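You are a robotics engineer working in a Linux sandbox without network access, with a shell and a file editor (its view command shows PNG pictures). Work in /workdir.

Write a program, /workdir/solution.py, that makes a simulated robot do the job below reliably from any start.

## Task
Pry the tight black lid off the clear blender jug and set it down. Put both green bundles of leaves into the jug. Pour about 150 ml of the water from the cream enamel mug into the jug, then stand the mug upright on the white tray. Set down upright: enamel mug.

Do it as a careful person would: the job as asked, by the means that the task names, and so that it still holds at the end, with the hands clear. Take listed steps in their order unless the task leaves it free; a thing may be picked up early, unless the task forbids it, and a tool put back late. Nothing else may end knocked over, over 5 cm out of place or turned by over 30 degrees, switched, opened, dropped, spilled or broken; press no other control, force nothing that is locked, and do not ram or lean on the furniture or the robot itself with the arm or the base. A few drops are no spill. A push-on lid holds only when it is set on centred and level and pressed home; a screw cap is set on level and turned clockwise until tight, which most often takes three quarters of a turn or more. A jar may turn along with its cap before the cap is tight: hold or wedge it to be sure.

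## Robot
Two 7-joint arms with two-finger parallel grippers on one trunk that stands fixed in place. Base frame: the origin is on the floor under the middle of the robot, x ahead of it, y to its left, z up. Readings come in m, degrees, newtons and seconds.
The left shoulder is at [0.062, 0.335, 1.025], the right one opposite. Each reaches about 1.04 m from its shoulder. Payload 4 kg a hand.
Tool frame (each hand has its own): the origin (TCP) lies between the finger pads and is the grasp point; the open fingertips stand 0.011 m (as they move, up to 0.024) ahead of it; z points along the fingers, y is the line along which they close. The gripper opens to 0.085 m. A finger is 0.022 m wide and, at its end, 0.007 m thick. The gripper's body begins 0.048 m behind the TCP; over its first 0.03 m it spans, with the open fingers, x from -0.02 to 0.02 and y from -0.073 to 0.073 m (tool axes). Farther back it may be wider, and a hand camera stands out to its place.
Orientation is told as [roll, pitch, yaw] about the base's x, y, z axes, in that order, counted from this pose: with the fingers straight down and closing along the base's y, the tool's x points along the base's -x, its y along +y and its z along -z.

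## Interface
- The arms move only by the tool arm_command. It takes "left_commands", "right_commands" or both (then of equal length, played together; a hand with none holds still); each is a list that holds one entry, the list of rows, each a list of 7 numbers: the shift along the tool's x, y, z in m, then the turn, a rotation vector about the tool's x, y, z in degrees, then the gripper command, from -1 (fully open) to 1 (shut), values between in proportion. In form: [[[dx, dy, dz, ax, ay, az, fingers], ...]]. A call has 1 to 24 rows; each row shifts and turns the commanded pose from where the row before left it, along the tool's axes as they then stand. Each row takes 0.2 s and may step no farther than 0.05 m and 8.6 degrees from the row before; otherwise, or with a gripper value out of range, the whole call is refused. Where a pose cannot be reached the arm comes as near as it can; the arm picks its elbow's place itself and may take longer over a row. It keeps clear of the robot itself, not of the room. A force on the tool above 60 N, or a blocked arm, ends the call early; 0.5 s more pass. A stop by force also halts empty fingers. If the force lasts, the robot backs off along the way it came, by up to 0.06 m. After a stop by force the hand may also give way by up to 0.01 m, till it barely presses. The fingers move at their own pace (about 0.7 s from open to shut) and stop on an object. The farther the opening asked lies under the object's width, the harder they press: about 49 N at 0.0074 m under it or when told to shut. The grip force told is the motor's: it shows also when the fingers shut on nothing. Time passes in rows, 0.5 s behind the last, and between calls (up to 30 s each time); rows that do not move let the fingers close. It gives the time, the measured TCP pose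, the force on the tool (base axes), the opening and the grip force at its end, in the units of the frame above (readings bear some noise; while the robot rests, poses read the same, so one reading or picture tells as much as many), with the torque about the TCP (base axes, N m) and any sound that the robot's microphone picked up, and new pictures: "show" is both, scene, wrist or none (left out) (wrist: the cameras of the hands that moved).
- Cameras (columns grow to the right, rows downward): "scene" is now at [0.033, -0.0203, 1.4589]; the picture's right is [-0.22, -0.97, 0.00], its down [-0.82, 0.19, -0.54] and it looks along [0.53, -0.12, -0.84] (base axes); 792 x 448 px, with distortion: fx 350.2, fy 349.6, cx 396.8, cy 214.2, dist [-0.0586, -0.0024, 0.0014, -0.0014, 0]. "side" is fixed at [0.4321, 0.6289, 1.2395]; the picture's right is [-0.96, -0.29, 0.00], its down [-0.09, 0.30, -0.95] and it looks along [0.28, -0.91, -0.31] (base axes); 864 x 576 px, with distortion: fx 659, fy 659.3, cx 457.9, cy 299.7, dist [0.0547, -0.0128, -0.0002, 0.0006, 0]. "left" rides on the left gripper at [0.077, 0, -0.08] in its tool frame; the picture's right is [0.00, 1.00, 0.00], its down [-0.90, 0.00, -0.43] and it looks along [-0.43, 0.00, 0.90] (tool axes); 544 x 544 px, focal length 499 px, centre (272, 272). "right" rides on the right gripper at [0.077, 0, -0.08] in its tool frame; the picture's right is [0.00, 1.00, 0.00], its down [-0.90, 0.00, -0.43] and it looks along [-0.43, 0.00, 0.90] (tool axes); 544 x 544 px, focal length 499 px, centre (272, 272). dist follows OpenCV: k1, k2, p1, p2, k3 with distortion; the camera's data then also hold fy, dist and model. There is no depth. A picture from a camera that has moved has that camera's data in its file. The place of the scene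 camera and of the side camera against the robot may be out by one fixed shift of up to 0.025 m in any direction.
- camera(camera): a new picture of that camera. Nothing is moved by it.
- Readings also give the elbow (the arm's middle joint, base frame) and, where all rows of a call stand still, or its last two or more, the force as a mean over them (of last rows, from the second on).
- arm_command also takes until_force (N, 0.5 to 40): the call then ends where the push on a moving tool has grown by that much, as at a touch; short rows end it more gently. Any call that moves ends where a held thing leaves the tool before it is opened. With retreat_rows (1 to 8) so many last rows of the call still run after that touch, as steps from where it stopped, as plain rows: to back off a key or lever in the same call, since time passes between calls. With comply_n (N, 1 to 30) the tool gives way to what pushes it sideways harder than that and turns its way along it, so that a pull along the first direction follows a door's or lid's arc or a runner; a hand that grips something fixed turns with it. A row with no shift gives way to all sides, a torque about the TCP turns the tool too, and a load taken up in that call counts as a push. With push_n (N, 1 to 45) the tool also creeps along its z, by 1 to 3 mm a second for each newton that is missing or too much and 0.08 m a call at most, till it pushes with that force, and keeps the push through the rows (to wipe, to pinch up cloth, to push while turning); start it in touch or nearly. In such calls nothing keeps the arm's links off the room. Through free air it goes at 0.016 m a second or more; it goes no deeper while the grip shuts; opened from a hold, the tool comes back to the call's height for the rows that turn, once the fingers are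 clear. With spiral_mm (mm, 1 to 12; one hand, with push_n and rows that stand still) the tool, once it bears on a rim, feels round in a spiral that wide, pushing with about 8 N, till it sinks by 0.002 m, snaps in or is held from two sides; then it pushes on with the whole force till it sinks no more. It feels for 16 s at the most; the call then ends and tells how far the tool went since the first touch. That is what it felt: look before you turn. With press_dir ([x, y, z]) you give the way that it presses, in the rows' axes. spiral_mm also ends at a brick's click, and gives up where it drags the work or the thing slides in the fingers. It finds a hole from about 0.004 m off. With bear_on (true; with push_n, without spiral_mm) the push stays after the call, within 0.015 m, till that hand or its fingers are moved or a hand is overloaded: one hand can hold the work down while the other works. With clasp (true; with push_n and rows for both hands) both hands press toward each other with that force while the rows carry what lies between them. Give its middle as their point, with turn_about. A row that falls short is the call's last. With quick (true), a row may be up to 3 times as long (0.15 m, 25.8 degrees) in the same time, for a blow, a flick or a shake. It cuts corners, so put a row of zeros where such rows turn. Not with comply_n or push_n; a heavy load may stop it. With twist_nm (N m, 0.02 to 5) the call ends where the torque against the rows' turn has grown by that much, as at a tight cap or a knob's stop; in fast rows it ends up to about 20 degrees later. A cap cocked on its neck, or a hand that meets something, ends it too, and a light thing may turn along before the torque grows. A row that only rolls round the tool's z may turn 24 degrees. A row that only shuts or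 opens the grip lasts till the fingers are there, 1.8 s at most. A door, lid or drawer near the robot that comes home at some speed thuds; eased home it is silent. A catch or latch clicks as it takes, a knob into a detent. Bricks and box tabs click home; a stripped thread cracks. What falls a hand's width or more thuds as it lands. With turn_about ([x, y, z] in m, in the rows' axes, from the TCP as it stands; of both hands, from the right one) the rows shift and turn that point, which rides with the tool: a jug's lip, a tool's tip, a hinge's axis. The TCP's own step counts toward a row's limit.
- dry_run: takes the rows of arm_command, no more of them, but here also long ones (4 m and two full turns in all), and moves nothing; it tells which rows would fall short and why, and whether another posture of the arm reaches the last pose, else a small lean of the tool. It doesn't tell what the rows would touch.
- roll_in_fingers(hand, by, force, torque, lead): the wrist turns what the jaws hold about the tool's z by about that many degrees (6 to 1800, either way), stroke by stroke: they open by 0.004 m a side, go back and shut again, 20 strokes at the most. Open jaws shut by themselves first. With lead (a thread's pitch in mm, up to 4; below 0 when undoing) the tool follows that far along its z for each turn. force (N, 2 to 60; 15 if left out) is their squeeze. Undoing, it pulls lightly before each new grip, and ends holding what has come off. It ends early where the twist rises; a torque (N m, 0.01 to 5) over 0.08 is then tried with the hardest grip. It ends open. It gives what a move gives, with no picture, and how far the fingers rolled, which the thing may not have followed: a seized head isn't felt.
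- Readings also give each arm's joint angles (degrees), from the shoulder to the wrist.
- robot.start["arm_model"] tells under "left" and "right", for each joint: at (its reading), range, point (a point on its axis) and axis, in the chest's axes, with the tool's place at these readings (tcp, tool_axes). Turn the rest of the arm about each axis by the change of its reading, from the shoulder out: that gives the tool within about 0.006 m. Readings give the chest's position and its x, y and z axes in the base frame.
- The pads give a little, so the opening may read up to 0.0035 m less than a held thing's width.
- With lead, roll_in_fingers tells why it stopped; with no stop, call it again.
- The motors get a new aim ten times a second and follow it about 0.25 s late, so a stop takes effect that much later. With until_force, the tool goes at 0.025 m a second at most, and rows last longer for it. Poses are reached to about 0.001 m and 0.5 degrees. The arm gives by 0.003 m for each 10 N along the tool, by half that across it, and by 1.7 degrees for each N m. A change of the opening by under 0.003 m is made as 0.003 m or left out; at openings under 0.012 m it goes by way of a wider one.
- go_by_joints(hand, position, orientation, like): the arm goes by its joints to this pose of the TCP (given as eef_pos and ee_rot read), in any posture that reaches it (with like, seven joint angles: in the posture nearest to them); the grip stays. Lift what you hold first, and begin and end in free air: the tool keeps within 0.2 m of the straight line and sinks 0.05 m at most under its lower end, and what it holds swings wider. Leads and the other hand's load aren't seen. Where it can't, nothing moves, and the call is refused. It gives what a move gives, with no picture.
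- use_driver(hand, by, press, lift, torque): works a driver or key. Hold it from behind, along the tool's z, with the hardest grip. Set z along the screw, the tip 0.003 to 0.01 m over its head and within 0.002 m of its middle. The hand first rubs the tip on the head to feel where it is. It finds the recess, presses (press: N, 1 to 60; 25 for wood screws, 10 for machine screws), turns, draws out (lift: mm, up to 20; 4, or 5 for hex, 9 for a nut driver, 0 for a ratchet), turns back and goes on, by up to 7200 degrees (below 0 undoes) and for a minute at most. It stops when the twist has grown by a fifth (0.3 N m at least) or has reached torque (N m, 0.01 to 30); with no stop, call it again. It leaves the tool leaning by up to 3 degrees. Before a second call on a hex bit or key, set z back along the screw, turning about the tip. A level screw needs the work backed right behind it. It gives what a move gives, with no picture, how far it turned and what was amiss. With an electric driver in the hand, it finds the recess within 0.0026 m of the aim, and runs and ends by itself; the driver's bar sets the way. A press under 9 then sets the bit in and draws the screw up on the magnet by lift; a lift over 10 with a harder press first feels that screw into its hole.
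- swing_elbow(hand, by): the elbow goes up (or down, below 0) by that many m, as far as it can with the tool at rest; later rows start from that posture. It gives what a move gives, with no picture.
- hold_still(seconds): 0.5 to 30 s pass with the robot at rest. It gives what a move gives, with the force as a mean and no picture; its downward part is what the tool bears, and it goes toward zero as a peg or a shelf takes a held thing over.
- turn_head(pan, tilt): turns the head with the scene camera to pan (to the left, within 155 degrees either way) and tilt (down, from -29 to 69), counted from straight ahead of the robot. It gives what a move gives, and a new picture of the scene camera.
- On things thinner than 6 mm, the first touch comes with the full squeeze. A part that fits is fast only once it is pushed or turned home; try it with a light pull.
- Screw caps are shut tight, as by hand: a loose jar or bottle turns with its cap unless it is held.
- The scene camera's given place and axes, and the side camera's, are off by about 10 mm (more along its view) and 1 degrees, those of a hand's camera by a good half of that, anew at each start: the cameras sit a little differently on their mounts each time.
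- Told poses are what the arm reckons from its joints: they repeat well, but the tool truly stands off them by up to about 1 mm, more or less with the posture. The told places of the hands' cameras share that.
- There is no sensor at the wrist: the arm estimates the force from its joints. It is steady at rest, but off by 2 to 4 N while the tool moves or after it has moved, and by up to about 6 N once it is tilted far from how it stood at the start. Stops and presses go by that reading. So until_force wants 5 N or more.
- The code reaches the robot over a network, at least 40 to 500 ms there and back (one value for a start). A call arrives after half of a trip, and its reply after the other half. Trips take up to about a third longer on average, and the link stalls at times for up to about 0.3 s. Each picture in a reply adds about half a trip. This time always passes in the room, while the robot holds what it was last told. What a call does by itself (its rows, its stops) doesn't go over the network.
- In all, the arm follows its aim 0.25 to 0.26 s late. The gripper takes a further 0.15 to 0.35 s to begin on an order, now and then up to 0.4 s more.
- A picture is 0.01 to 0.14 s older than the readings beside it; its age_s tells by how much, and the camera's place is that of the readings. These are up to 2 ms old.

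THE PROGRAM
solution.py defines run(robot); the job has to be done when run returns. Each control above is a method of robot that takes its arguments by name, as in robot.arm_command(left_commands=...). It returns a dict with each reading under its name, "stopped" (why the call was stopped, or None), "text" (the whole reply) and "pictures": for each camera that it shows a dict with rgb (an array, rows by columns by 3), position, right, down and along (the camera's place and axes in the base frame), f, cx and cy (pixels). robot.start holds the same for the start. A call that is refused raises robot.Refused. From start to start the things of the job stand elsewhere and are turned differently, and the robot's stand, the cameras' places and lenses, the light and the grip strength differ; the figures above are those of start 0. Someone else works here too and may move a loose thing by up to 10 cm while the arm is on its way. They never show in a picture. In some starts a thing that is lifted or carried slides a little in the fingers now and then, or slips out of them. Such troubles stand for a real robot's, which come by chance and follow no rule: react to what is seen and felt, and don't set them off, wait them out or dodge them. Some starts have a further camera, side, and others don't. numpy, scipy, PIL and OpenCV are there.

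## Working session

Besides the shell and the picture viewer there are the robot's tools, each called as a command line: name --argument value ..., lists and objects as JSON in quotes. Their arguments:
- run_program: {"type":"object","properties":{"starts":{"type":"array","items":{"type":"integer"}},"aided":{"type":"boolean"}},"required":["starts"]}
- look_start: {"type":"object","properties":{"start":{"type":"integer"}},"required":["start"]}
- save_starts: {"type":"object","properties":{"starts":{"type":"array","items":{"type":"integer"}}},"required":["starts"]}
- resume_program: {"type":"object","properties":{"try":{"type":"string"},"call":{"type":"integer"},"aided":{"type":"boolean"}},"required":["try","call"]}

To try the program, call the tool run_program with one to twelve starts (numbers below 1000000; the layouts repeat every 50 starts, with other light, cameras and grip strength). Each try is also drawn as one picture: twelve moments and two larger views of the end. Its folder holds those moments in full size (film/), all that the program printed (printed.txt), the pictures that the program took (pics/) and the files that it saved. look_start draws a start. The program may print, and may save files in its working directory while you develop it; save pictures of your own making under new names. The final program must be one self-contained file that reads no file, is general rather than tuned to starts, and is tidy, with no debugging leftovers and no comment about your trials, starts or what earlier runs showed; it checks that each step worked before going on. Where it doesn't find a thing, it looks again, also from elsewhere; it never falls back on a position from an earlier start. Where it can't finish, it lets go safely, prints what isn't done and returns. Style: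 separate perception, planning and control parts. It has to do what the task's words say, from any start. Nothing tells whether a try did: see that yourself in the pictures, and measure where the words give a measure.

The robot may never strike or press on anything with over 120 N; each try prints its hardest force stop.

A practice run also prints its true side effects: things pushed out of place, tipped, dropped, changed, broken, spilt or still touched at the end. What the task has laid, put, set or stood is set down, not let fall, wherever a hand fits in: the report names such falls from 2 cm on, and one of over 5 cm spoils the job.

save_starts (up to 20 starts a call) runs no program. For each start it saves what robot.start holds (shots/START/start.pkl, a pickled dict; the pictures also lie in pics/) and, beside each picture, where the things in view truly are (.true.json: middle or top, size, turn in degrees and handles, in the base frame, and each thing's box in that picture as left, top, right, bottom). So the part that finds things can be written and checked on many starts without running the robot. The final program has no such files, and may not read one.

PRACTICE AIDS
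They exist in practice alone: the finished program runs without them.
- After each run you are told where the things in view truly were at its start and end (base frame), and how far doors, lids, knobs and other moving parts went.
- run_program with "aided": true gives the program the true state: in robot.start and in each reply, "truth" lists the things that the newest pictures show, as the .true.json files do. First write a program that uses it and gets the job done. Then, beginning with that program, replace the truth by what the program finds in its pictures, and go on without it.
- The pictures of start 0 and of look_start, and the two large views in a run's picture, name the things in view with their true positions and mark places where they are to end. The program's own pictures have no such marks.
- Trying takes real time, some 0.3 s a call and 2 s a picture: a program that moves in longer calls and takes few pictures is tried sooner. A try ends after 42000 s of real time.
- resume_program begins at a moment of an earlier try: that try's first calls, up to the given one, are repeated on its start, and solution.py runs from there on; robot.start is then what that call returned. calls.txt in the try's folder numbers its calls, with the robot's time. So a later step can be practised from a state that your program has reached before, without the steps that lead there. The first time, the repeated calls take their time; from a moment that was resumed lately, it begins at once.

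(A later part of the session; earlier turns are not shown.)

```bash
cd /workdir && cat src/f_ctrl.py src/g_base.py
```

```text
# ======================================================================================
# Control
# ======================================================================================

SQUEEZE_PER_METRE = 4500.0


class Link:
    """The robot's calls, its newest readings and the sounds that it has heard."""

    def __init__(self, robot):
        self.robot, self.readings, self.sounds = robot, robot.start, []

    def call(self, name, **arguments):
        try:
            reply = getattr(self.robot, name)(**arguments)
        except self.robot.Refused as refusal:
            raise Failed(f"{name} was refused: {refusal}") from None
        if "left_eef_pos" in reply:
            self.readings = reply
        if reply.get("heard"):
            self.sounds.append(str(reply["heard"]))
        return reply

    def wait(self, seconds):
        self.call("hold_still", seconds=seconds)


class Hand:
    """One arm with its gripper and camera. It keeps track of the commanded pose, its aim."""

    LEVEL_DOWN = np.diag([-1.0, 1.0, -1.0])        # the tool's axes at roll = pitch = yaw = 0

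    def __init__(self, link, side):
        self.link, self.side = link, side
        self.arm = Arm(link.readings["arm_model"][side], np.array(link.readings["chest position"]))
        self.aim, self.opening = self.pose, FULL_OPENING
        self.mount_error = np.eye(4)
        self.load, self.held = None, None          # what it holds, and that thing's pose in the tool
        self.way_out = None                        # where to draw back to from among the things

    def read(self, name):
        return np.array(self.link.readings[f"{self.side}_{name}"], float)

    @property
    def pose(self):
        axes = Rotation.from_euler("xyz", self.read("ee_rot"), degrees=True).as_matrix()
        return make_pose(self.read("eef_pos"), axes @ self.LEVEL_DOWN)

    @property
    def joints(self):
        return self.read("joint angles")

    @property
    def gap(self):
        return float(self.read("finger_gap"))

    @property
    def squeeze(self):
        return float(self.read("grip_force"))

    def take(self, load, pose):
        self.load, self.held = load, np.linalg.inv(self.pose) @ pose

    def picture(self):
        return self.link.call("camera", camera=self.side)["pictures"][self.side]

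    def view(self):
        return View(self.picture(), self.mount_error)

    def send(self, steps, **options):
        """Play rows of six numbers. Returns whether a touch that was asked for ended them."""
        fingers = float(np.clip(1 - 2 * self.opening / FULL_OPENING, -1, 1))
        rows = [[*map(float, step), fingers] for step in steps]
        reply = self.link.call("arm_command", **{f"{self.side}_commands": [rows]}, **options)
        stop = reply["stopped"]
        short = any("out of reach" in key for key in reply)
        if stop or short:
            self.aim = self.pose
        if stop and "left the tool" in stop:
            raise Slipped("it slipped out of the fingers")
        if short or (stop and "as was asked" not in stop):
            raise Failed(stop or f"the {self.side} arm fell short of a pose")
        return bool(stop)

    def move(self, *keys, step=0.03, turn_step=6.0, **options):
        """Go straight from key pose to key pose; step and turn_step, per row, set the pace."""
        poses = densify(np.array([self.aim, *keys]), step, turn_step)
        changes = np.linalg.inv(poses[:-1]) @ poses[1:]
        steps = np.column_stack([changes[:, :3, 3],
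                                 Rotation.from_matrix(changes[:, :3, :3]).as_rotvec(degrees=True)])
        for first in range(0, len(steps), 24):
            self.aim = poses[min(first + 24, len(steps))]
            if self.send(steps[first:first + 24], **options):
                return True
        return False

    def settle(self, pose):
        """In free air, take out what the tool stands off this pose."""
        distance, angle = separation(self.pose, pose)
        if distance > 0.0012 or angle > 0.8:
            self.aim = self.pose
            self.move(pose, step=0.01, turn_step=3)
        self.aim = pose

    def set_opening(self, opening):
        self.opening = opening
        self.send([np.zeros(6)])

    def go_by_joints(self, route, pose):
        """Follow a route of postures in short hops, so that the arm keeps to it."""
        hops = []
        for start, end in zip(route, route[1:]):
            count = int(np.abs(end - start).max() // 70) + 1
            hops += [(joints, self.arm.forward(joints)[2])
                     for joints in np.linspace(start, end, count + 1)[1:]]
        hops[-1] = (route[-1], pose)
        for joints, target in hops:
            angles = Rotation.from_matrix(target[:3, :3] @ self.LEVEL_DOWN).as_euler("xyz", degrees=True)
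            reply = self.link.call("go_by_joints", hand=self.side, position=target[:3, 3].tolist(),
                                   orientation=angles.tolist(), like=joints.tolist())
            self.aim = self.pose if reply["stopped"] else target
            if reply["stopped"]:
                raise (Slipped if "left the tool" in reply["stopped"] else Failed)(reply["stopped"])


    def feel_way(self, *keys):
        """Move among the things; a touch ends the step."""
        if self.move(*keys, step=0.005, turn_step=2, until_force=9):
            raise Failed(f"the {self.side} hand touched something on its way")

    def shut_on(self, load, pose, width, tolerance=0.005):
        self.set_opening(max(width - 0.012, 0))
        if abs(self.gap - width) > tolerance or self.squeeze < 15:
            raise Failed(f"the fingers did not close on the {load}")
        self.take(load, pose)

    def squeeze_gently(self, force):
        """Close in the smallest steps until a soft thing is felt, then hold it with this force."""
        while self.squeeze < 2.5:
            if self.opening < 0.022:
                raise Failed("the fingers closed on nothing")
            self.set_opening(self.opening - 0.0032)
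        if self.squeeze < force - 2:
            opening = self.opening - (force - self.squeeze) / SQUEEZE_PER_METRE
            self.set_opening(opening + 0.0035)
            self.set_opening(opening)

    def lower_to_touch(self, drop):
        """Lower a held thing until it rests; it is expected to after this drop."""
        level = self.aim[2, 3] - drop
        if drop > 0.008:
            self.move(shifted(self.aim, (0.006 - drop) * UP), step=0.004, until_force=6)
        for _ in range(4):
            before = self.aim[2, 3]
            if not self.move(shifted(self.aim, -0.03 * UP), step=0.0014, until_force=5):
                break
            if self.aim[2, 3] < level + 0.002 or self.aim[2, 3] > before - 0.002:
                return
        raise Failed("nothing was felt under the held thing")

    def let_go(self, opening):
        self.load, self.held = None, None
        self.set_opening(min(opening, FULL_OPENING))

    def draw_back(self):
        way_out, self.way_out = self.way_out, None
        if way_out is not None:
            self.move(way_out, step=0.012, turn_step=3)


class Workspace:
    """The two hands and the world's model: going places and finding things."""

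    def __init__(self, robot):
        self.link = Link(robot)
        self.left, self.right = Hand(self.link, "left"), Hand(self.link, "right")
        self.world = World()
        self.random = np.random.default_rng(0)

    # ---- going places ----

    def other_arm(self, hand):
        other = self.left if hand is self.right else self.right
        return other.arm.solids(other.joints, other.gap)

    def balls(self, hand):
        """The hand as it is, with what it holds."""
        load = {"lid": LID_BALLS, "mug": MUG_BALLS, "bundle": BUNDLE_BALLS}.get(hand.load)
        return np.vstack([hand_balls(hand.gap)] + ([] if load is None else [carried(load, hand.held)]))

    def travel(self, hand, plans, what):
        """Go through free air to the start of the first plan that has a way there."""
        hand.draw_back()
        solids = self.world.solids() + BODY + self.other_arm(hand)
        for plan in itertools.islice(plans, 6):
            route = find_route(hand.arm, hand.joints, plan.first, self.balls(hand), solids, self.random)
            if route:
                hand.go_by_joints(route, plan.keys[0])
                return plan
        raise Failed(f"the {hand.side} arm has no way to {what}")

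    def reach(self, hand, options, what, without=(), from_here=False):
        """Choose one of the options and, unless it starts from here, go to its start."""
        solids = self.world.solids(*without) + BODY + self.other_arm(hand)
        plans = search(hand.arm, hand.joints, options, self.balls(hand), solids, from_here)
        plan = next(plans, None) if from_here else self.travel(hand, plans, what)
        if plan is None:
            raise Failed(f"the {hand.side} arm has no way to {what}")
        return plan

    def park(self, hand):
        """Take the hand out to its side, where its camera sees only the floor."""
        side = 1 if hand is self.left else -1
        pose = make_pose([0.24, 0.9 * side, 1.08], tool_axes(72 * side, 45))
        if separation(hand.pose, pose)[0] > 0.02:
            self.reach(hand, [Option([pose])], "its resting place")

    def calibrate(self, hand):
        self.park(hand)
        shots = []
        for opening in (0.025, 0.06, FULL_OPENING):
            hand.set_opening(opening)
            shots.append((hand.picture(), hand.pose, hand.gap))
        hand.mount_error = fit_mount_error(shots)

    # ---- finding things ----

    def look(self, hand, target, distances, dips, azimuth=None):
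        hand.draw_back()
        if not hand.load and hand.opening < FULL_OPENING:
            hand.set_opening(FULL_OPENING)
        self.reach(hand, look_options(target, distances, dips, azimuth), "a place to look from")
        return hand.view()

    def overview(self, pan=-5):
        """The head's view of the whole counter, with free hands out of the way."""
        for hand in (self.left, self.right):
            if not hand.load:
                self.park(hand)
        return View(self.link.call("turn_head", pan=pan, tilt=42)["pictures"]["scene"])

    def locate(self, name, near, spot, inspect):
        """Inspect the place where a thing should be; failing that, spot it anew from the head."""
        for pan, dips in ((-5, (85, 75, 65, 55)), (8, (70, 60, 80, 50)), (-18, (55, 45, 65))):
            for fresh in ([False, True] if near is not None else [True]):
                near = spot(self.overview(pan)) if fresh else near
                found = None if near is None else inspect(near, dips)
                if found is not None:
                    return found
            near = None
        raise Failed(f"the {name} was not found")

    @property
    def counter(self):
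        """The middle of the counter's free part, and its half size."""
        return (self.world.front + 0.22, self.world.oven_side + 0.55), (0.21, 0.58)

    def with_handle(self, hand, vessel, view, foot):
        """A vessel's pose, with more looks from the side until its handle is beyond doubt."""
        sightings = [(view, foot)]
        for azimuth in (0, -45, 45, None):
            yaw, lead = find_handle(vessel, sightings)
            if lead > 0.35:
                return standing_pose(foot, yaw)
            if azimuth is not None:
                middle = foot + 0.7 * vessel.height * UP
                sightings.append((self.look(hand, middle, (0.36, 0.42), (50, 60), azimuth), foot))
        return None

    def locate_room(self):
        view = self.overview()
        self.world.front = find_counter_front(view)
        self.world.oven_side = find_oven_side(view, self.world.front) + 0.04
        middle, half = self.counter
        tray, _ = find_tray(view, middle, half)
        box, _ = find_box(view, (middle[0], 0.4), (0.15, 0.3))
        self.world.mug = make_pose(at_height(spot_mug(view, middle, half)[0], COUNTER_Z))
        self.world.jug = make_pose(at_height(self.spot_jug(view), COUNTER_Z))
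        self.world.tray = standing_pose(at_height(tray, TRAY_FLOOR_Z), tray[2])

        corner = np.array([self.world.front + 0.25, self.world.oven_side + 0.2, COUNTER_Z])
        view = self.look(self.right, corner, (0.58, 0.64), (55, 60), -15)
        self.world.front = find_counter_front(view)
        self.world.oven_side = find_oven_side(view, self.world.front)
        box, _ = find_box(self.look(self.left, at_height(box, BOX_TOP_Z), (0.45, 0.5), (70, 60, 50)),
                          box, (0.06, 0.06))
        self.world.box = standing_pose(at_height(box, COUNTER_Z), box[2])

    def locate_tray(self):
        def inspect(near, dips):
            view = self.look(self.left, at_height(near, COUNTER_Z), (0.52, 0.58, 0.46), np.array(dips) - 10)
            place, clarity = find_tray(view, near, (0.12, 0.12))
            return standing_pose(at_height(place, TRAY_FLOOR_Z), place[2]) if clarity > 0.3 else None

        self.world.tray = self.locate("tray", self.world.tray[:3, 3],
                                      lambda view: find_tray(view, *self.counter)[0], inspect)

    def spot_jug(self, view):
        middle, half = self.counter
        if self.world.lid_on:
            return find_lid(view, at_height(middle, COUNTER_Z + JUG.height), half)[0]
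        return find_rim(view, JUG, at_height(middle, COUNTER_Z), half)[0]

    def sight_jug(self, view, near, span):
        """The jug's foot if it shows clearly in this view, else None."""
        if self.world.lid_on:
            place, clarity = find_lid(view, near + JUG.height * UP, (span, span))
            return self.world.on_surface(place) if clarity > 0.33 else None
        place, clarity = find_rim(view, JUG, near, (span, span))
        return self.world.on_surface(place) if clarity > 0.25 else None

    def locate_jug(self):
        def inspect(near, dips):
            near = self.world.on_surface(near)
            self.world.jug = make_pose(near, self.world.jug[:3, :3])
            view = self.look(self.right, near + (JUG.height + 0.015) * UP, (0.27, 0.23, 0.32), dips)
            foot = self.sight_jug(view, near, 0.12)
            return None if foot is None else self.with_handle(self.right, JUG, view, foot)

        self.world.jug = self.locate("jug", self.world.jug[:3, 3], self.spot_jug, inspect)

    def locate_mug(self):
        def inspect(near, dips):
            near = self.world.on_surface(near)
            self.world.mug = make_pose(near, self.world.mug[:3, :3])
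            view = self.look(self.left, near + MUG.height * UP, (0.26, 0.22, 0.32), dips)
            foot, clarity = find_rim(view, MUG, near, (0.12, 0.12))
            return self.with_handle(self.left, MUG, view, foot) if clarity > 0.45 else None

        self.world.mug = self.locate("mug", self.world.mug[:3, 3],
                                     lambda view: spot_mug(view, *self.counter)[0], inspect)

    def sight_bundles(self, view, near, half):
        """The poses of the bundles that lie about; what shows through the jug doesn't count."""
        height = self.world.on_surface(near)[2] + BUNDLE_R
        places = find_bundles(view, at_height(near, height), half, self.world.jug)
        return [standing_pose(self.world.on_surface(place) + BUNDLE_R * UP, place[2]) for place in places]

    def locate_bundles(self, hand):
        def middle_of(poses):
            close = [pose[:3, 3] for pose in poses if distance_2d(pose[:3, 3], poses[0][:3, 3]) < 0.12]
            return np.mean(close, axis=0) if close else None

        def inspect(near, dips):
            view = self.look(hand, near, (0.3, 0.26, 0.36), dips)
            poses = self.sight_bundles(view, near, (0.2, 0.2))
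            return poses or None

        self.world.bundles = self.locate("bundle", middle_of(self.world.bundles),
                                         lambda view: middle_of(self.sight_bundles(view, *self.counter)), inspect)
```

```bash
cd /workdir && cat src/h_job.py dev/overlay.py dev/lg.sh build.sh
```

```text
# ======================================================================================
# The job
# ======================================================================================

def first(plans):
    return next(iter(plans), None)


class Job(Workspace):
    """The steps of the job. Each starts from what is in hand, so it can be tried again."""

    def __init__(self, robot):
        super().__init__(robot)
        self.home = None               # where the jug belongs, once the robot has moved it
        self.loaded = []               # for each bundle in the jug, the azimuth it was put in at
        self.water_at_start = None

    def survey(self):
        for hand in (self.right, self.left):
            self.calibrate(hand)
        self.locate_room()
        self.locate_jug()
        self.world.surveyed = True
        self.locate_mug()
        self.park(self.right)
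        self.locate_tray()
        self.locate_bundles(self.left)

    @staticmethod
    def confirm(name, found, expected):
        """How far a thing is seen off its expected place, if that is little enough to go on."""
        if found is None or distance_2d(found, expected) > 0.012:
            raise Failed(f"the {name} is not where it was")
        return at_height(found - expected, 0)

    # ---- moving the jug ----

    def carry_plans(self, world, targets, others=()):
        grips, opening = ((knob_grips(world.seated_lid), KNOB_OPENING) if world.lid_on
                          else (rim_grips(world.jug), RIM_OPENING))
        solids = world.solids("jug") + BODY + list(others)
        for target in targets:
            yield from search(self.right.arm, self.right.joints, carry_options(world, grips, opening, target),
                              hand_balls(opening), solids)

    def carry_jug(self, plans):
        """Carry the jug low over the counter: by the knob while the lid is on, else by the rim."""
        hand, world = self.right, self.world
        opening, width = (KNOB_OPENING, 2 * KNOB_R) if world.lid_on else (RIM_OPENING, JUG.wall)
        plan = self.travel(hand, plans, "the jug")
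        hand.set_opening(max(opening, 0.06))
        offset = self.confirm("jug", self.sight_jug(hand.view(), world.jug[:3, 3], 0.03), world.jug[:3, 3])
        hover, grip, raised, *onward, _, _ = plan.keys
        hand.set_opening(opening)
        hand.way_out = hover
        hand.move(shifted(hover, offset))
        hand.feel_way(shifted(grip, offset))
        world.jug = shifted(world.jug, offset)
        hand.shut_on("jug", world.jug, width)
        self.home = world.jug if self.home is None else self.home
        self.link.sounds.clear()
        try:
            for key in (shifted(raised, offset), *onward):
                hand.move(key, step=0.008, turn_step=4)
                if world.lid_on and any("pop" in sound for sound in self.link.sounds):
                    return self.lid_came_off()
            hand.lower_to_touch(hand.aim[2, 3] - plan.keys[-2][2, 3])
        finally:
            if hand.load == "jug":
                pose = hand.pose @ hand.held
                world.jug = standing_pose(world.on_surface(pose[:3, 3]), azimuth_of(pose[:3, 0]))
                hand.way_out = backed_off(hand.pose, 0.07)
        hand.let_go(opening)
        self.locate_jug()

    def workable(self, place):
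        """Whether all that is left to do can be done with the jug here, and it can go home."""
        world = replace(self.world, jug=place)
        opened = replace(world, lid_on=False)
        home = self.world.jug if self.home is None else self.home
        return ((not world.lid_on or first(self.pry_plans(world)))
                and (np.allclose(place, home) or first(self.carry_plans(opened, near_home(home))))
                and (len(self.loaded) == 2 or first(self.bundle_plans(opened, self.left)))
                and first(self.mug_plans(opened)))

    def bring_jug(self):
        """Move the jug to where the left hand can work on it, unless it stands there."""
        for place in itertools.islice(work_places(self.world, self.left.arm.shoulder), 40):
            if np.allclose(place, self.world.jug):
                if self.workable(place):
                    return
            elif first(self.carry_plans(self.world, [place])) and self.workable(place):
                self.park(self.left)
                return self.carry_jug(self.carry_plans(self.world, [place], self.other_arm(self.right)))
        raise Failed("there is no place to work on the jug")

    def return_jug(self):
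        if self.home is None:
            return
        self.park(self.left)
        watch = self.watch_jug()
        self.locate_jug()
        self.world.leaves = find_leaves([watch, self.right.view()], self.world.jug)
        for _ in range(3):
            distance, angle = separation(self.world.jug, self.home)
            if distance < 0.025 and angle < 22:
                return
            self.carry_jug(self.carry_plans(self.world, near_home(self.home), self.other_arm(self.right)))
        raise Failed("the jug is not back in its place")

    def watch_jug(self):
        """Have the right hand's camera on the open jug, and take the jug's place from it."""
        for _ in range(2):
            near = self.world.jug[:3, 3]
            view = self.look(self.right, near + JUG.height * UP, (0.36, 0.42, 0.3), (45, 55, 65), 45)
            foot = self.sight_jug(view, near, 0.03)
            if foot is not None and distance_2d(foot, near) < 0.012:
                self.world.jug = make_pose(foot, self.world.jug[:3, :3])
                return view
            self.locate_jug()
        raise Failed("the open jug does not show from the side")

    def confirm_jug(self):
        near = self.world.jug[:3, 3]
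        return self.confirm("jug", self.sight_jug(self.right.view(), near, 0.03), near)

    # ---- the lid ----

    def pry_plans(self, world):
        """Plans for the left hand on the jug's handle; their detail is one for the right on the knob."""
        left, right = self.left, self.right
        for hold in search(left.arm, left.joints, approach(handle_grips(world.jug), 0.07),
                           hand_balls(HANDLE_OPENING), world.solids("jug handle") + BODY):
            solids = world.solids("jug lid", "jug inside") + BODY + left.arm.solids(hold.last, HANDLE_OPENING)
            options = [replace(option, keys=[*option.keys, shifted(option.keys[1], 0.05 * UP)])
                       for option in approach(knob_grips(world.seated_lid), 0.07)]
            pulls = search(right.arm, right.joints, options, hand_balls(KNOB_OPENING), solids)
            pulls = list(itertools.islice(pulls, 6))
            if pulls:
                yield replace(hold, detail=pulls)

    def pry_lid(self):
        """Hold the jug down by its handle and work the lid off by its knob."""
        left, right, world = self.left, self.right, self.world
        if world.lid_on:
            self.locate_jug()
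            self.bring_jug()
        if not world.lid_on:
            return
        self.park(right)
        left.set_opening(HANDLE_OPENING)
        right.set_opening(KNOB_OPENING)
        hold = self.travel(left, self.pry_plans(world), "the jug's handle")
        pull = self.travel(right, iter(hold.detail), "the lid")
        left.way_out, right.way_out = hold.keys[0], pull.keys[0]
        left.feel_way(shifted(hold.keys[1], self.confirm_jug()))
        left.shut_on("handle", world.jug, 2 * JUG.bar_r)
        offset = self.confirm_jug()
        world.jug = shifted(world.jug, offset)
        right.move(shifted(pull.keys[0], offset))
        right.feel_way(shifted(pull.keys[1], offset))
        right.shut_on("jug", world.jug, 2 * KNOB_R)

        self.link.sounds.clear()
        seated, resting = right.aim, right.read("ft_force")[2]
        for rise in np.arange(0.003, 0.05, 0.003):
            right.move(shifted(seated, rise * UP), step=0.0015)
            if any("pop" in sound for sound in self.link.sounds):
                return self.lid_came_off()
            if resting - right.read("ft_force")[2] > 48:
                break
        right.move(seated, step=0.003)
        raise Failed("the lid did not come off")

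    def lid_came_off(self):
        left, right = self.left, self.right
        self.world.lid_on, right.way_out = False, None
        right.load, right.held = "lid", shifted(right.held, JUG.height * right.held[:3, 2])
        clear = self.world.seated_lid[2, 3] + 0.03 - (right.aim @ right.held)[2, 3]
        right.move(shifted(right.aim, max(clear, 0.005) * UP), step=0.006)
        if left.load:
            left.let_go(HANDLE_OPENING)
            left.draw_back()

    def set_lid_down(self):
        hand, world = self.right, self.world
        if hand.load == "lid":
            places = lid_places(world, world.jug if self.home is None else self.home)
            options = placing_options(hand.aim, hand.held, places[:150], 0, (0, -30, 30, -60, 60))
            plan = self.reach(hand, options, "a place for the lid", from_here=True)
            hand.move(*plan.keys[1:-1], step=0.015, turn_step=4)
            hand.lower_to_touch(0.012)
            world.lid, hand.way_out = make_pose(plan.detail), plan.keys[-1]
            hand.let_go(KNOB_OPENING)
            hand.draw_back()
            self.confirm("lid", find_lid(hand.view(), plan.detail, (0.03, 0.03))[0], plan.detail)
        self.locate_jug()

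    # ---- the bundles ----

    def insertions(self, world, hand, held):
        """The first bundle is leant on the far wall, to leave the near side to the second."""
        if self.loaded:
            return insertion_options(world.jug, held, self.loaded[0] + np.array([0, -15, 15]), -0.022, -0.024)
        return insertion_options(world.jug, held, range(-90, 16, 15), 0.024, 0.014)

    def bundle_plans(self, world, hand, others=()):
        """Plans for taking a bundle in a way that lets it be put into the jug."""
        options = [option for bundle in world.bundles for option in fitting_grips(world, bundle)]
        insertable = {}
        for plan in search(hand.arm, hand.joints, options, hand_balls(BUNDLE_OPENING),
                           world.solids("bundles") + BODY + list(others)):
            held = plan.detail[1]
            slant = round(held[0, 0], 2)
            if slant not in insertable:
                insertable[slant] = first(search(hand.arm, plan.last, self.insertions(world, hand, held),
                                                 hand_balls(0.046), world.solids("jug inside") + BODY + list(others)))
            if insertable[slant]:
                yield plan

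    def take_bundle(self, hand):
        world = self.world
        self.locate_bundles(hand)
        hand.set_opening(BUNDLE_OPENING)
        plan = self.travel(hand, self.bundle_plans(world, hand, self.other_arm(hand)), "a bundle")
        (bundle, held), (hover, grip) = plan.detail, plan.keys
        seen = [pose[:3, 3] for pose in self.sight_bundles(hand.view(), bundle[:3, 3], (0.15, 0.15))]
        self.confirm("bundle", min(seen, key=lambda point: distance_2d(point, bundle[:3, 3]), default=None),
                     bundle[:3, 3])
        hand.way_out = hover
        hand.feel_way(grip)
        hand.squeeze_gently(11)
        hand.load, hand.held, hand.way_out = "bundle", held, None
        world.bundles = [pose for pose in world.bundles if pose is not bundle]
        hand.move(shifted(grip, 0.03 * UP), shifted(hover, 0.04 * UP), step=0.012)
        if hand.squeeze < 2.5:
            raise Slipped("the bundle stayed behind")

    def load_bundle(self):
        hand, world = self.left, self.world
        self.watch_jug()
        if hand.load != "bundle":
            self.take_bundle(hand)
        solids = world.solids("jug inside") + BODY + self.other_arm(hand)
        plan = self.travel(hand, search(hand.arm, hand.joints, self.insertions(world, hand, hand.held),
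                                        hand_balls(hand.gap + 0.008), solids), "the jug's mouth")
        above, deep = (shifted(key, offset) for offset in [self.confirm_jug()] for key in plan.keys)
        hand.way_out = above
        hand.move(deep, step=0.005, until_force=6)
        if hand.aim[2, 3] > deep[2, 3] + 0.05:
            raise Failed("the bundle did not go in")
        hand.let_go(hand.gap + 0.008)
        self.loaded.append(plan.detail)
        self.link.wait(0.5)
        hand.draw_back()

    # ---- the water ----

    def mug_plans(self, world, others=()):
        """Plans for taking the mug in a way that lets it be poured from and stood on the tray."""
        arm, fingers = self.left.arm, hand_balls(FULL_OPENING)
        solids = world.solids("mug", "bundles") + BODY + list(others)
        for plan in itertools.islice(search(arm, self.left.joints, mug_grips(world.mug), fingers,
                                            solids + handle_solids(MUG, world.mug)), 12):
            held, start = np.linalg.inv(plan.keys[1]) @ world.mug, shifted(plan.keys[1], 0.02 * UP)
            balls = np.vstack([fingers, carried(MUG_BALLS, held)])
            pour = first(search(arm, plan.last, pour_options(world.jug, start, held, 78), balls, solids, True))
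            if pour and first(search(arm, pour.first, self.mug_placings(world, start, held), balls, solids, True)):
                yield plan

    @staticmethod
    def mug_placings(world, start, held):
        return placing_options(start, held, mug_places(world)[::2], 0.85, (0, 30, -30, 60, -60, 90))

    def take_mug(self):
        hand, world = self.left, self.world
        self.locate_mug()
        hand.set_opening(FULL_OPENING)
        plan = self.travel(hand, self.mug_plans(world, self.other_arm(hand)), "the mug")
        hand.way_out = plan.keys[0]
        hand.settle(plan.keys[0])
        foot, clarity = find_rim(hand.view(), MUG, world.mug[:3, 3], (0.03, 0.03))
        offset = self.confirm("mug", foot if clarity > 0.3 else None, world.mug[:3, 3])
        hand.move(shifted(plan.keys[0], offset))
        hand.feel_way(shifted(plan.keys[1], offset))
        hand.shut_on("mug", shifted(world.mug, offset), 0.079, 0.004)
        hand.way_out, world.mug = None, None
        hand.move(shifted(hand.aim, 0.02 * UP), step=0.005)

    def measure_water(self):
        """Find how the mug sits in the fingers, and how much is in it."""
        hand = self.left
        self.link.wait(1.5)
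        view = hand.view()
        mug, clarity = fit_held_mug(view, hand.pose @ hand.held)
        amount, contrast = find_water(view, mug)
        if clarity < 0.15 or contrast < 0.02:
            raise Failed("the water's level does not show")
        hand.take("mug", mug)
        return amount

    def pour_water(self):
        hand, world = self.left, self.world
        watch = self.watch_jug()
        self.locate_jug()
        world.leaves = find_leaves([watch, self.right.view()], world.jug)
        self.watch_jug()
        if hand.load != "mug":
            self.take_mug()
        amount = self.measure_water()
        self.water_at_start = amount if self.water_at_start is None else self.water_at_start
        to_keep = max(self.water_at_start - WATER_ML, 0)
        plan = self.reach(hand, pour_options(world.jug, hand.aim, hand.held, tilt_keeping(to_keep) + 4),
                          "pour", from_here=True)
        pour, lag = plan.detail, 0.0
        hand.move(*plan.keys[1:3], step=0.015, turn_step=3)
        for reserve in (45, 0, 0, 0):
            if amount < to_keep + 8:
                break
            pour.point, pour.held = pour.point + self.confirm_jug(), hand.held
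            brim, tilt = max(tilt_keeping(amount) - 8, 4), tilt_keeping(to_keep + reserve) + lag
            angles = [*np.arange(0, brim, 4), *np.arange(brim, tilt, 0.6), tilt]
            hand.move(*map(pour.tool_pose, angles))
            self.link.wait(2.5)
            hand.move(*map(pour.tool_pose, np.linspace(tilt, 0, 16)))
            amount = self.measure_water()
            lag = tilt - tilt_keeping(amount)
        print(f"Poured about {self.water_at_start - amount:.0f} ml.")

    def stand_mug(self):
        hand, world = self.left, self.world
        plan = self.reach(hand, self.mug_placings(world, hand.aim, hand.held), "the tray", from_here=True)
        hand.move(*plan.keys[1:-1], step=0.015, turn_step=3)
        hand.lower_to_touch(0.012)
        world.mug, hand.way_out = hand.pose @ hand.held, backed_off(hand.pose, 0.07)
        hand.let_go(FULL_OPENING)
        hand.draw_back()

    def clear_hands(self):
        for hand in (self.left, self.right):
            self.park(hand)

    def recover(self):
        for hand in (self.right, self.left):
            if hand.load in ("jug", "handle") or (hand.load and hand.squeeze < 2):
                hand.let_go(hand.gap + 0.02)
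            if not hand.load and hand.squeeze > 2:
                hand.let_go(hand.gap + 0.02)
            hand.draw_back()

    def attempt(self, step):
        for tries_left in (2, 1, 0):
            try:
                return step()
            except Failed as trouble:
                print(f"{step.__name__}: {trouble}")
                self.recover()
                if not tries_left:
                    raise


def run(robot):
    job = Job(robot)
    for step in (job.survey, job.pry_lid, job.set_lid_down, job.load_bundle, job.load_bundle,
                 job.pour_water, job.stand_mug, job.return_jug, job.clear_hands):
        try:
            job.attempt(step)
        except Failed:
            print("Not done:", step.__name__)
            return


# ---------------- development overlay ----------------
import pickle,time,warnings,sys,traceback
warnings.simplefilter('ignore')
np.set_printoptions(precision=4,suppress=True,linewidth=200)
LOG=open('log.txt','w');REC=[];TRUTH={};ST={'n':0,'job':None,'cpu':time.process_time()}
def log(*a):
    j=ST['job'];t=j.link.readings.get('time_s',0) if j else 0
    print(f"[{ST['n']} t={t:.0f}]",*a,file=LOG,flush=True)
def short(v):
    if isinstance(v,View): return f'view{v.n}'
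    if isinstance(v,np.ndarray) and v.shape==(4,4):
        z=v[:3,2];return f'P({v[0,3]:.3f},{v[1,3]:.3f},{v[2,3]:.3f} x@{azimuth_of(v[:3,0]):.0f} z@{azimuth_of(z):.0f}/{-np.degrees(np.arcsin(z[2])):.0f})'
    if isinstance(v,np.ndarray): return str(v) if v.size<10 else f'arr{v.shape}'
    if isinstance(v,(list,tuple)): return '['+', '.join(short(x) for x in v[:6])+']'
    if isinstance(v,(float,np.floating)): return f'{v:.4g}'
    if isinstance(v,Vessel): return 'JUG' if v is JUG else 'MUG'
    if isinstance(v,Pour): return f'pour az{v.azimuth} pt{v.point}'
    if isinstance(v,Plan): return f'plan c={v.cost:.2f} {short(v.keys)} q={v.first.round()} {short(v.detail) if not isinstance(v.detail,list) else ""}'
    if isinstance(v,Hand): return v.side
    return str(v)[:60]
def note(o):
    out=[];nb=0
    for t in o.get('truth') or []:
        k=t['name']
        if not any(w in k for w in('blender jug','blender lid','bundle','enamel','draining')): continue
        v=np.array([*t.get('centre',t.get('top')),t.get('yaw',0),t.get('tilt',0)],float)
        if 'bundle' in k:
            seen=TRUTH.setdefault('bundles',[])
            if not any(np.abs(v[:3]-s[:3]).max()<0.004 for s in seen): out.append(f'bundle {v}');seen.append(v)
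            continue
        if k not in TRUTH or np.abs((TRUTH[k]-v)*[1,1,1,.001,.001]).max()>0.0025: out.append(f'{k} {v}');TRUTH[k]=v
    if out: log('   TRUTH',*out)
_call=Link.call
def call(self,name,**a):
    ST['n']+=1
    r=_call(self,name,**a);note(r)
    if name=='arm_command':
        s='left' if 'left_commands' in a else 'right';rows=a[s+'_commands'][0]
        if ST.get('verbose',1): log('    ',s[0],len(rows),'p',np.array(r[s+'_eef_pos']),'F',r[s+'_ft_force'],'open %.4f'%((1-rows[0][6])/2*.085),'gap',r[s+'_finger_gap'],r[s+'_grip_force'],r['stopped'] or '',r.get('heard') or '')
    elif r.get('stopped') or r.get('heard'): log('    ',name,r.get('stopped'),r.get('heard'))
    return r
Link.call=call
_vinit=View.__init__
def vinit(self,picture,mount_error=np.eye(4)):
    _vinit(self,picture,mount_error);self.n=ST['n']
    self.src=(dict(picture,rgb=cv2.imencode('.png',np.asarray(picture['rgb']))[1]),mount_error)
View.__init__=vinit
def pack(v):
    if isinstance(v,View): return ('VIEW',v.n,v.src)
    if isinstance(v,Vessel): return 'JUG' if v is JUG else 'MUG'
    if isinstance(v,(list,tuple)): return [pack(x) for x in v]
    return v
def spy(name):
    f=globals()[name]
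    def g(*a,**k):
        r=f(*a,**k);log('  ',name,short(a[:3]),'->',short(r));REC.append((name,pack(a),pack(r),{k:np.copy(v) for k,v in TRUTH.items()}));return r
    globals()[name]=g
for _n in 'find_counter_front find_oven_side find_tray find_box spot_mug find_rim find_lid find_handle find_bundles find_leaves fit_held_mug find_water'.split(): spy(_n)
def spym(cls,name,enter=False):
    f=getattr(cls,name)
    def g(self,*a,**k):
        if enter: log('==',name)
        c=time.process_time();r=f(self,*a,**k)
        if not enter: log(' ',name,short([x for x in a if isinstance(x,(str,Hand,np.ndarray))]),'->',short(r),'cpu %.1f'%(time.process_time()-c))
        return r
    g.__name__=name;setattr(cls,name,g)
for _n in 'survey pry_lid set_lid_down load_bundle pour_water stand_mug return_jug recover carry_jug take_bundle take_mug'.split(): spym(Job,_n,True)
for _n in 'travel workable measure_water'.split(): spym(Job,_n)
_reach=Job.reach
def reach(self,hand,options,what,without=(),from_here=False):
    r=_reach(self,hand,options,what,without,from_here)
    if from_here: log('  reach',what,short(r))
    return r
Job.reach=reach
_jinit=Job.__init__
def jinit(self,robot):
    _jinit(self,robot);ST['job']=self;note(robot.start)
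Job.__init__=jinit
_print=print
def print(*a,**k):
    if 'file' not in k: log('PRINT',*a);_print(f"[{ST['n']}]",*a)
    else: _print(*a,**k)
_run=run
def run(robot):
    try: _run(robot)
    except Exception: print(traceback.format_exc()[-900:])
    pickle.dump(REC,open('rec.pkl','wb'));log('cpu total',time.process_time()-ST['cpu'])
#!/bin/bash
# usage: lg.sh rundir from to [v]
f=$(ls -d /workdir/runs/$1* | head -1)/log.txt
awk -v a=$2 -v b=$3 '{n=substr($1,2)+0; if(n>=a&&n<=b) print}' $f | { if [ -z "$4" ]; then grep -vE '\] +[lr] [0-9]+ p '; else cat; fi; } | sed -E 's/ +/ /g; s/0\.([0-9])/.\1/g' | cut -c1-${W:-230}
#!/bin/bash
cd /workdir; cat src/[a-z]_*.py "$@" > solution.py; python3 -m py_compile solution.py && wc -l solution.py
```

```bash
cd /workdir && grep -v "TRUTH white" runs/015_start9/log.txt | sed -E 's/white draining[^]]*\]//' > /tmp/l.txt; awk '{n=substr($1,2)+0; if(n>=78&&n<=145) print}' /tmp/l.txt | grep -vE 'TRUTH *$' | sed -E 's/ +/ /g; s/0\.([0-9])/.\1/g' | cut -c1-260; ls runs/015_start9 runs/015_start9/film
```

```text
[78 t=161] TRUTH draining tray [ .691 .096 .764 -172. 0. ] draining tray [ .691 .096 .768 -172. 0. ]
[78 t=161] l 14 p [ .5464 -.1332 .8531] F [-3.0, .9, 2.3] open .0420 gap .0425 .1 
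[79 t=163] TRUTH draining tray [ .691 .096 .764 -172. 0. ] blender lid [ .595 -.225 .964 119. 0. ] draining tray [ .691 .096 .768 -172. 0. ]
[79 t=163] l 1 p [ .5463 -.1329 .8532] F [-3.5, .8, 3.1] open .0030 gap .015 46.7 
[80 t=163] TRUTH draining tray [ .691 .096 .764 -172. 0. ] draining tray [ .691 .096 .768 -172. 0. ]
[80 t=163] find_lid [view80, [ .592 -.224 .945], [.03, .03]] -> [[ .5945 -.2234 .945 ], .4627]
[81 t=164] TRUTH draining tray [ .691 .096 .764 -172. 0. ] draining tray [ .691 .096 .768 -172. 0. ]
[81 t=164] r 1 p [ .5567 -.233 1.0477] F [-.7, -.4, .5] open .0620 gap .0626 .0 
[82 t=167] TRUTH draining tray [ .691 .096 .764 -172. 0. ] draining tray [ .691 .096 .768 -172. 0. ]
[82 t=167] r 14 p [ .5887 -.2246 .9857] F [.6, -1.8, 1.1] open .0620 gap .0626 .0 
[83 t=169] TRUTH draining tray [ .691 .096 .764 -172. 0. ] draining tray [ .691 .096 .768 -172. 0. ]
[83 t=169] r 1 p [ .589 -.2249 .986 ] F [1.1, -2.0, 2.6] open .0270 gap .0377 41.1 
[84 t=170] TRUTH draining tray [ .691 .096 .764 -172. 0. ] draining tray [ .691 .096 .768 -172. 0. ]
[84 t=170] r 3 p [ .5891 -.225 .9861] F [1.7, -1.2, -2.1] open .0270 gap .0377 41.0 
[85 t=172] TRUTH blender jug [ .584 -.205 .855 119. 1. ] draining tray [ .691 .096 .764 -172. 0. ] draining tray [ .691 .096 .768 -172. 0. ]
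[85 t=172] r 3 p [ .5895 -.2251 .9888] F [.1, .2, -6.1] open .0270 gap .0377 4.9 
[86 t=173] TRUTH draining tray [ .691 .096 .764 -172. 0. ] blender lid [ .598 -.225 .972 119. 1. ] draining tray [ .691 .096 .768 -172. 0. ]
[86 t=173] r 3 p [ .5912 -.2249 .9938] F [-.5, .0, -2.9] open .0270 gap .0377 41.3 pop
[87 t=174] TRUTH draining tray [ .691 .096 .764 -172. 0. ] blender lid [ .596 -.224 .994 119. 0. ] draining tray [ .691 .096 .768 -172. 0. ]
[87 t=174] r 4 p [ .5896 -.2251 1.0166] F [.2, -.3, -.4] open .0270 gap .0377 41.5 
[88 t=175] TRUTH draining tray [ .691 .096 .764 -172. 0. ] draining tray [ .691 .096 .768 -172. 0. ]
[88 t=175] l 1 p [ .5463 -.1328 .8535] F [-2.7, 1.2, 1.5] open .0420 gap .0422 .0 
[89 t=177] TRUTH draining tray [ .691 .096 .764 -172. 0. ] draining tray [ .691 .096 .768 -172. 0. ]
[89 t=177] l 6 p [ .5309 -.0692 .8778] F [-2.6, .2, 2.0] open .0420 gap .0422 .0 
[89 t=177] == set_lid_down
[89 t=177] reach a place for the lid plan c=.59 [P(.589,-.225,1.016 x@15 z@15/62), P(.589,-.225,1.016 x@15 z@15/62), P(.774,-.294,1.016 x@15 z@15/62), P(.774,-.294,.813 x@15 z@15/62), P(.742,-.302,.875 x@15 z@15/62)] q=[ 9. 16. -1. 101. -4. 36. 8.] [ .779 -.29
[90 t=183] TRUTH blender jug [ .616 -.262 .853 121. 0. ] draining tray [ .691 .096 .764 -172. 0. ] blender lid [ .781 -.294 .864 120. 1. ] draining tray [ .691 .096 .768 -172. 0. ]
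[90 t=183] r 24 p [ .7747 -.2934 .8864] F [3.3, .1, 3.3] open .0270 gap .0377 41.1 
[91 t=185] TRUTH blender jug [ .606 -.261 .853 115. 0. ] draining tray [ .691 .096 .764 -172. 0. ] blender lid [ .78 -.293 .791 120. 1. ] draining tray [ .691 .096 .768 -172. 0. ]
[91 t=185] r 5 p [ .7741 -.2934 .8133] F [1.9, -1.2, .4] open .0270 gap .0377 41.2 
[92 t=186] TRUTH blender jug [ .603 -.261 .853 113. 0. ] draining tray [ .691 .096 .764 -172. 0. ] blender lid [ .78 -.293 .785 120. 1. ] draining tray [ .691 .096 .768 -172. 0. ]
[92 t=186] r 2 p [ .7736 -.2933 .8075] F [2.1, -1.2, 1.6] open .0270 gap .0377 41.3 
[93 t=188] TRUTH draining tray [ .691 .096 .764 -172. 0. ] blender lid [ .781 -.293 .778 120. 0. ] draining tray [ .691 .096 .768 -172. 0. ]
[93 t=188] r 22 p [ .7742 -.2935 .8004] F [-.7, -2.3, .8] open .0270 gap .0377 41.5 stopped in row 10 (right hand): the force on the tool changed by as much as was asked; the commanded pose now lies on the row's line, as far along as the tool got 
[94 t=190] TRUTH draining tray [ .691 .096 .764 -172. 0. ] draining tray [ .691 .096 .768 -172. 0. ]
[94 t=190] r 1 p [ .7743 -.2935 .8001] F [.2, -1.5, .7] open .0620 gap .0619 .1 
[95 t=192] TRUTH blender jug [ .594 -.262 .854 100. 4. ] draining tray [ .691 .096 .764 -172. 0. ] draining tray [ .691 .096 .768 -172. 0. ]
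[95 t=192] r 7 p [ .7421 -.3011 .8744] F [.8, -1.6, -.1] open .0620 gap .0619 .0 
[96 t=192] TRUTH draining tray [ .691 .096 .764 -172. 0. ] draining tray [ .691 .096 .768 -172. 0. ]
[96 t=192] find_lid [view96, [ .779 -.292 .76 ], [.03, .03]] -> [[ .78 -.2911 .76 ], .5754]
[97 t=193] TRUTH draining tray [ .691 .096 .764 -172. 0. ] draining tray [ .691 .096 .768 -172. 0. ]
[97 t=193] r 1 p [ .742 -.3009 .8739] F [1.0, -1.9, -.7] open .0850 gap .0853 .1 
[98 t=197] TRUTH blender jug [ .599 -.267 .853 100. 0. ] draining tray [ .691 .096 .764 -172. 0. ] draining tray [ .691 .096 .768 -172. 0. ]
[99 t=199] TRUTH draining tray [ .691 .096 .764 -172. 0. ] draining tray [ .691 .096 .768 -172. 0. ]
[100 t=201] TRUTH draining tray [ .691 .096 .764 -172. 0. ] draining tray [ .691 .096 .768 -172. 0. ]
[100 t=201] travel [right, a place to look from] -> plan c=.13 [P(.554,-.264,1.123 x@45 z@45/64)] q=[ -4. 12. 0. 85. -22. 67. 55.] None cpu .7
[101 t=201] TRUTH draining tray [ .691 .096 .764 -172. 0. ] draining tray [ .691 .096 .768 -172. 0. ]
[101 t=201] find_rim [view101, JUG, [ .5945 -.2234 .76 ]] -> [[ .6057 -.2873 .76 ], .2589]
[101 t=201] find_handle [JUG, [[view101, [ .6057 -.2873 .76 ]]]] -> [103, .6087]
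[101 t=201] == load_bundle
[102 t=205] TRUTH draining tray [ .691 .096 .764 -172. 0. ] draining tray [ .691 .096 .768 -172. 0. ]
[103 t=208] TRUTH draining tray [ .691 .096 .764 -172. 0. ] draining tray [ .691 .096 .768 -172. 0. ]
[103 t=208] travel [right, a place to look from] -> plan c=.28 [P(.456,-.437,1.097 x@45 z@45/24)] q=[-58. 18. 0. 113. -64. 84. 132.] None cpu .0
[104 t=208] TRUTH draining tray [ .691 .096 .764 -172. 0. ] draining tray [ .691 .096 .768 -172. 0. ]
[104 t=208] find_rim [view104, JUG, [ .6057 -.2873 .76 ]] -> [[ .6047 -.2891 .76 ], .2522]
[104 t=208] == take_bundle
[105 t=210] TRUTH draining tray [ .691 .096 .764 -172. 0. ] draining tray [ .691 .096 .768 -172. 0. ]
[105 t=210] l 1 p [ .5309 -.0697 .8774] F [-2.9, 1.4, 2.1] open .0850 gap .0853 .1 
[106 t=213] TRUTH draining tray [ .691 .096 .764 -172. 0. ] draining tray [ .691 .096 .768 -172. 0. ]
[107 t=216] TRUTH draining tray [ .691 .096 .764 -172. 0. ] draining tray [ .691 .096 .768 -172. 0. ]
[107 t=216] travel [left, a place to look from] -> plan c=.21 [P(.619,.203,.978 x@0 z@0/64)] q=[ 16. 23. -0. 97. 13. 35. -26.] None cpu .0
[108 t=216] TRUTH draining tray [ .691 .096 .764 -172. 0. ] draining tray [ .691 .096 .768 -172. 0. ]
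[108 t=216] find_bundles [view108, [.678 .203 .785], [.2, .2]] -> [[ .681 .174 13. ], [.675 .235 5. ]]
[109 t=218] TRUTH draining tray [ .691 .096 .764 -172. 0. ] draining tray [ .691 .096 .768 -172. 0. ]
[109 t=218] l 1 p [.6187 .2033 .9781] F [-.3, 1.5, -.2] open .0560 gap .0561 .0 
[110 t=222] TRUTH draining tray [ .691 .096 .764 -172. 0. ] draining tray [ .691 .096 .768 -172. 0. ]
[111 t=225] TRUTH draining tray [ .691 .096 .764 -172. 0. ] draining tray [ .691 .096 .768 -172. 0. ]
[111 t=225] travel [left, a bundle] -> plan c=1.22 [P(.598,.155,.877 x@13 z@13/48), P(.628,.162,.793 x@13 z@13/48)] q=[ 33. 34. 0. 114. 90. 29. -127.] [P(.681,.174,.785 x@13 z@0/-90), P(.035,.000,.043 x@-0 z@-0/48)] cpu .2
[112 t=225] TRUTH draining tray [ .691 .096 .764 -172. 0. ] draining tray [ .691 .096 .768 -172. 0. ]
[112 t=225] find_bundles [view112, [.681 .174 .785], [.15, .15]] -> [[ .68 .173 13. ], [.677 .238 3. ]]
[113 t=230] TRUTH draining tray [ .691 .096 .764 -172. 0. ] draining tray [ .691 .096 .768 -172. 0. ]
[113 t=230] l 18 p [.6278 .1617 .7926] F [-2.7, -.6, 1.3] open .0560 gap .0561 .0 
[114 t=231] TRUTH draining tray [ .691 .096 .764 -172. 0. ] draining tray [ .691 .096 .768 -172. 0. ]
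[114 t=231] l 1 p [.6276 .1617 .7922] F [-3.3, .2, 1.1] open .0528 gap .053 .1 
[115 t=232] TRUTH draining tray [ .691 .096 .764 -172. 0. ] draining tray [ .691 .096 .768 -172. 0. ]
[115 t=232] l 1 p [.6276 .1617 .7922] F [-3.4, .2, 1.1] open .0496 gap .05 .1 
[116 t=234] TRUTH draining tray [ .691 .096 .764 -172. 0. ] draining tray [ .691 .096 .768 -172. 0. ]
[116 t=234] l 1 p [.6276 .1617 .7922] F [-3.4, .2, 1.1] open .0464 gap .0459 .1 
[117 t=235] TRUTH draining tray [ .691 .096 .764 -172. 0. ] draining tray [ .691 .096 .768 -172. 0. ]
[117 t=235] l 1 p [.6276 .1617 .7922] F [-3.4, .2, 1.0] open .0432 gap .0432 .0 
[118 t=236] TRUTH draining tray [ .691 .096 .764 -172. 0. ] draining tray [ .691 .096 .768 -172. 0. ]
[118 t=236] l 1 p [.6275 .1617 .7922] F [-3.5, .3, 1.2] open .0400 gap .0411 2.9 
[119 t=237] TRUTH draining tray [ .691 .096 .764 -172. 0. ] draining tray [ .691 .096 .768 -172. 0. ]
[119 t=237] l 1 p [.6275 .1617 .7922] F [-3.5, .3, 1.3] open .0417 gap .0411 3.0 
[120 t=239] TRUTH draining tray [ .691 .096 .764 -172. 0. ] draining tray [ .691 .096 .768 -172. 0. ]
[120 t=239] l 1 p [.6274 .1617 .7923] F [-3.3, .2, 1.1] open .0382 gap .0405 7.6 
[121 t=242] TRUTH bundle [ .649 .167 .906 -165. 35. ] draining tray [ .691 .096 .764 -172. 0. ] draining tray [ .691 .096 .768 -172. 0. ]
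[121 t=242] l 12 p [.5983 .155 .9159] F [-.3, .2, .2] open .0382 gap .0405 7.6 
[122 t=249] TRUTH bundle [ .668 -.141 1.092 -130. 95. ] draining tray [ .691 .096 .764 -172. 0. ]
[123 t=252] TRUTH bundle [ .615 -.276 1.155 -152. 94. ]
[124 t=254] TRUTH bundle [ .608 -.298 1.043 -51. 81. ]
[124 t=254] travel [left, the jug's mouth] -> plan c=1.61 [P(.606,-.291,1.095 x@120 z@-60/46), P(.612,-.301,.945 x@120 z@-60/46)] q=[ 55. 47. 30. 45. -44. 53. -147.] -60 cpu .9
[125 t=254] find_rim [view125, JUG, [ .6047 -.2891 .76 ]] -> [[ .6032 -.2907 .76 ], .251]
[126 t=260] TRUTH bundle [ .611 -.308 .925 -50. 81. ]
[126 t=260] l 24 p [ .6086 -.3015 .977 ] F [-2.1, .5, 1.9] open .0382 gap .0405 7.2 
[127 t=262] TRUTH bundle [ .612 -.31 .892 -50. 81. ]
[127 t=262] l 7 p [ .6099 -.303 .9433] F [-3.1, -.2, 2.0] open .0382 gap .0405 7.3 
[128 t=263] TRUTH bundle [ .609 -.316 .854 -24. 74. ]
[128 t=263] l 1 p [ .6093 -.3043 .9438] F [-2.5, .4, 2.3] open .0485 gap .049 .0 
[130 t=268] l 13 p [ .6036 -.2936 1.094 ] F [-1.8, -.7, -.2] open .0485 gap .049 .0 
[130 t=268] == load_bundle
[131 t=268] travel [right, a place to look from] -> plan c=.07 [P(.455,-.439,1.097 x@45 z@45/24)] q=[-58. 18. 0. 113. -64. 84. 132.] None cpu .0
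[132 t=268] find_rim [view132, JUG, [ .6047 -.2891 .76 ]] -> [[ .6039 -.2898 .76 ], .2487]
[135 t=276] travel [right, a place to look from] -> plan c=.39 [P(.590,-.344,1.123 x@75 z@75/64)] q=[-17. 29. 0. 60. -27. 92. 91.] None cpu .7
[136 t=276] find_rim [view136, JUG, [ .6047 -.2891 .76 ]] -> [[ .6046 -.2909 .76 ], .2372]
[137 t=280] TRUTH draining tray [ .691 .096 .768 -172. 0. ]
[138 t=283] TRUTH draining tray [ .691 .096 .764 -172. 0. ]
[139 t=287] travel [left, its resting place] -> plan c=.45 [P(.240,.900,1.080 x@72 z@72/45)] q=[-73. 13. -0. 102. -2. 19. 2.] None cpu .0
[142 t=296] travel [right, its resting place] -> plan c=.29 [P(.240,-.900,1.080 x@-72 z@-72/45)] q=[-73. 13. -0. 102. -2. 19. 2.] None cpu .8
[143 t=297] find_rim [view143, JUG, [.748 .082 .76 ]] -> [[ .5794 -.2979 .76 ], .2401]
runs/015_start9:
calls.txt
film
film.png
log.txt
pics
printed.txt
rec.pkl
solution.py

runs/015_start9/film:
00_0s.png
01_26s.png
02_51s.png
03_83s.png
04_109s.png
05_138s.png
06_177s.png
07_222s.png
08_280s.png
09_364s.png
10_446s.png
11_522s.png
```

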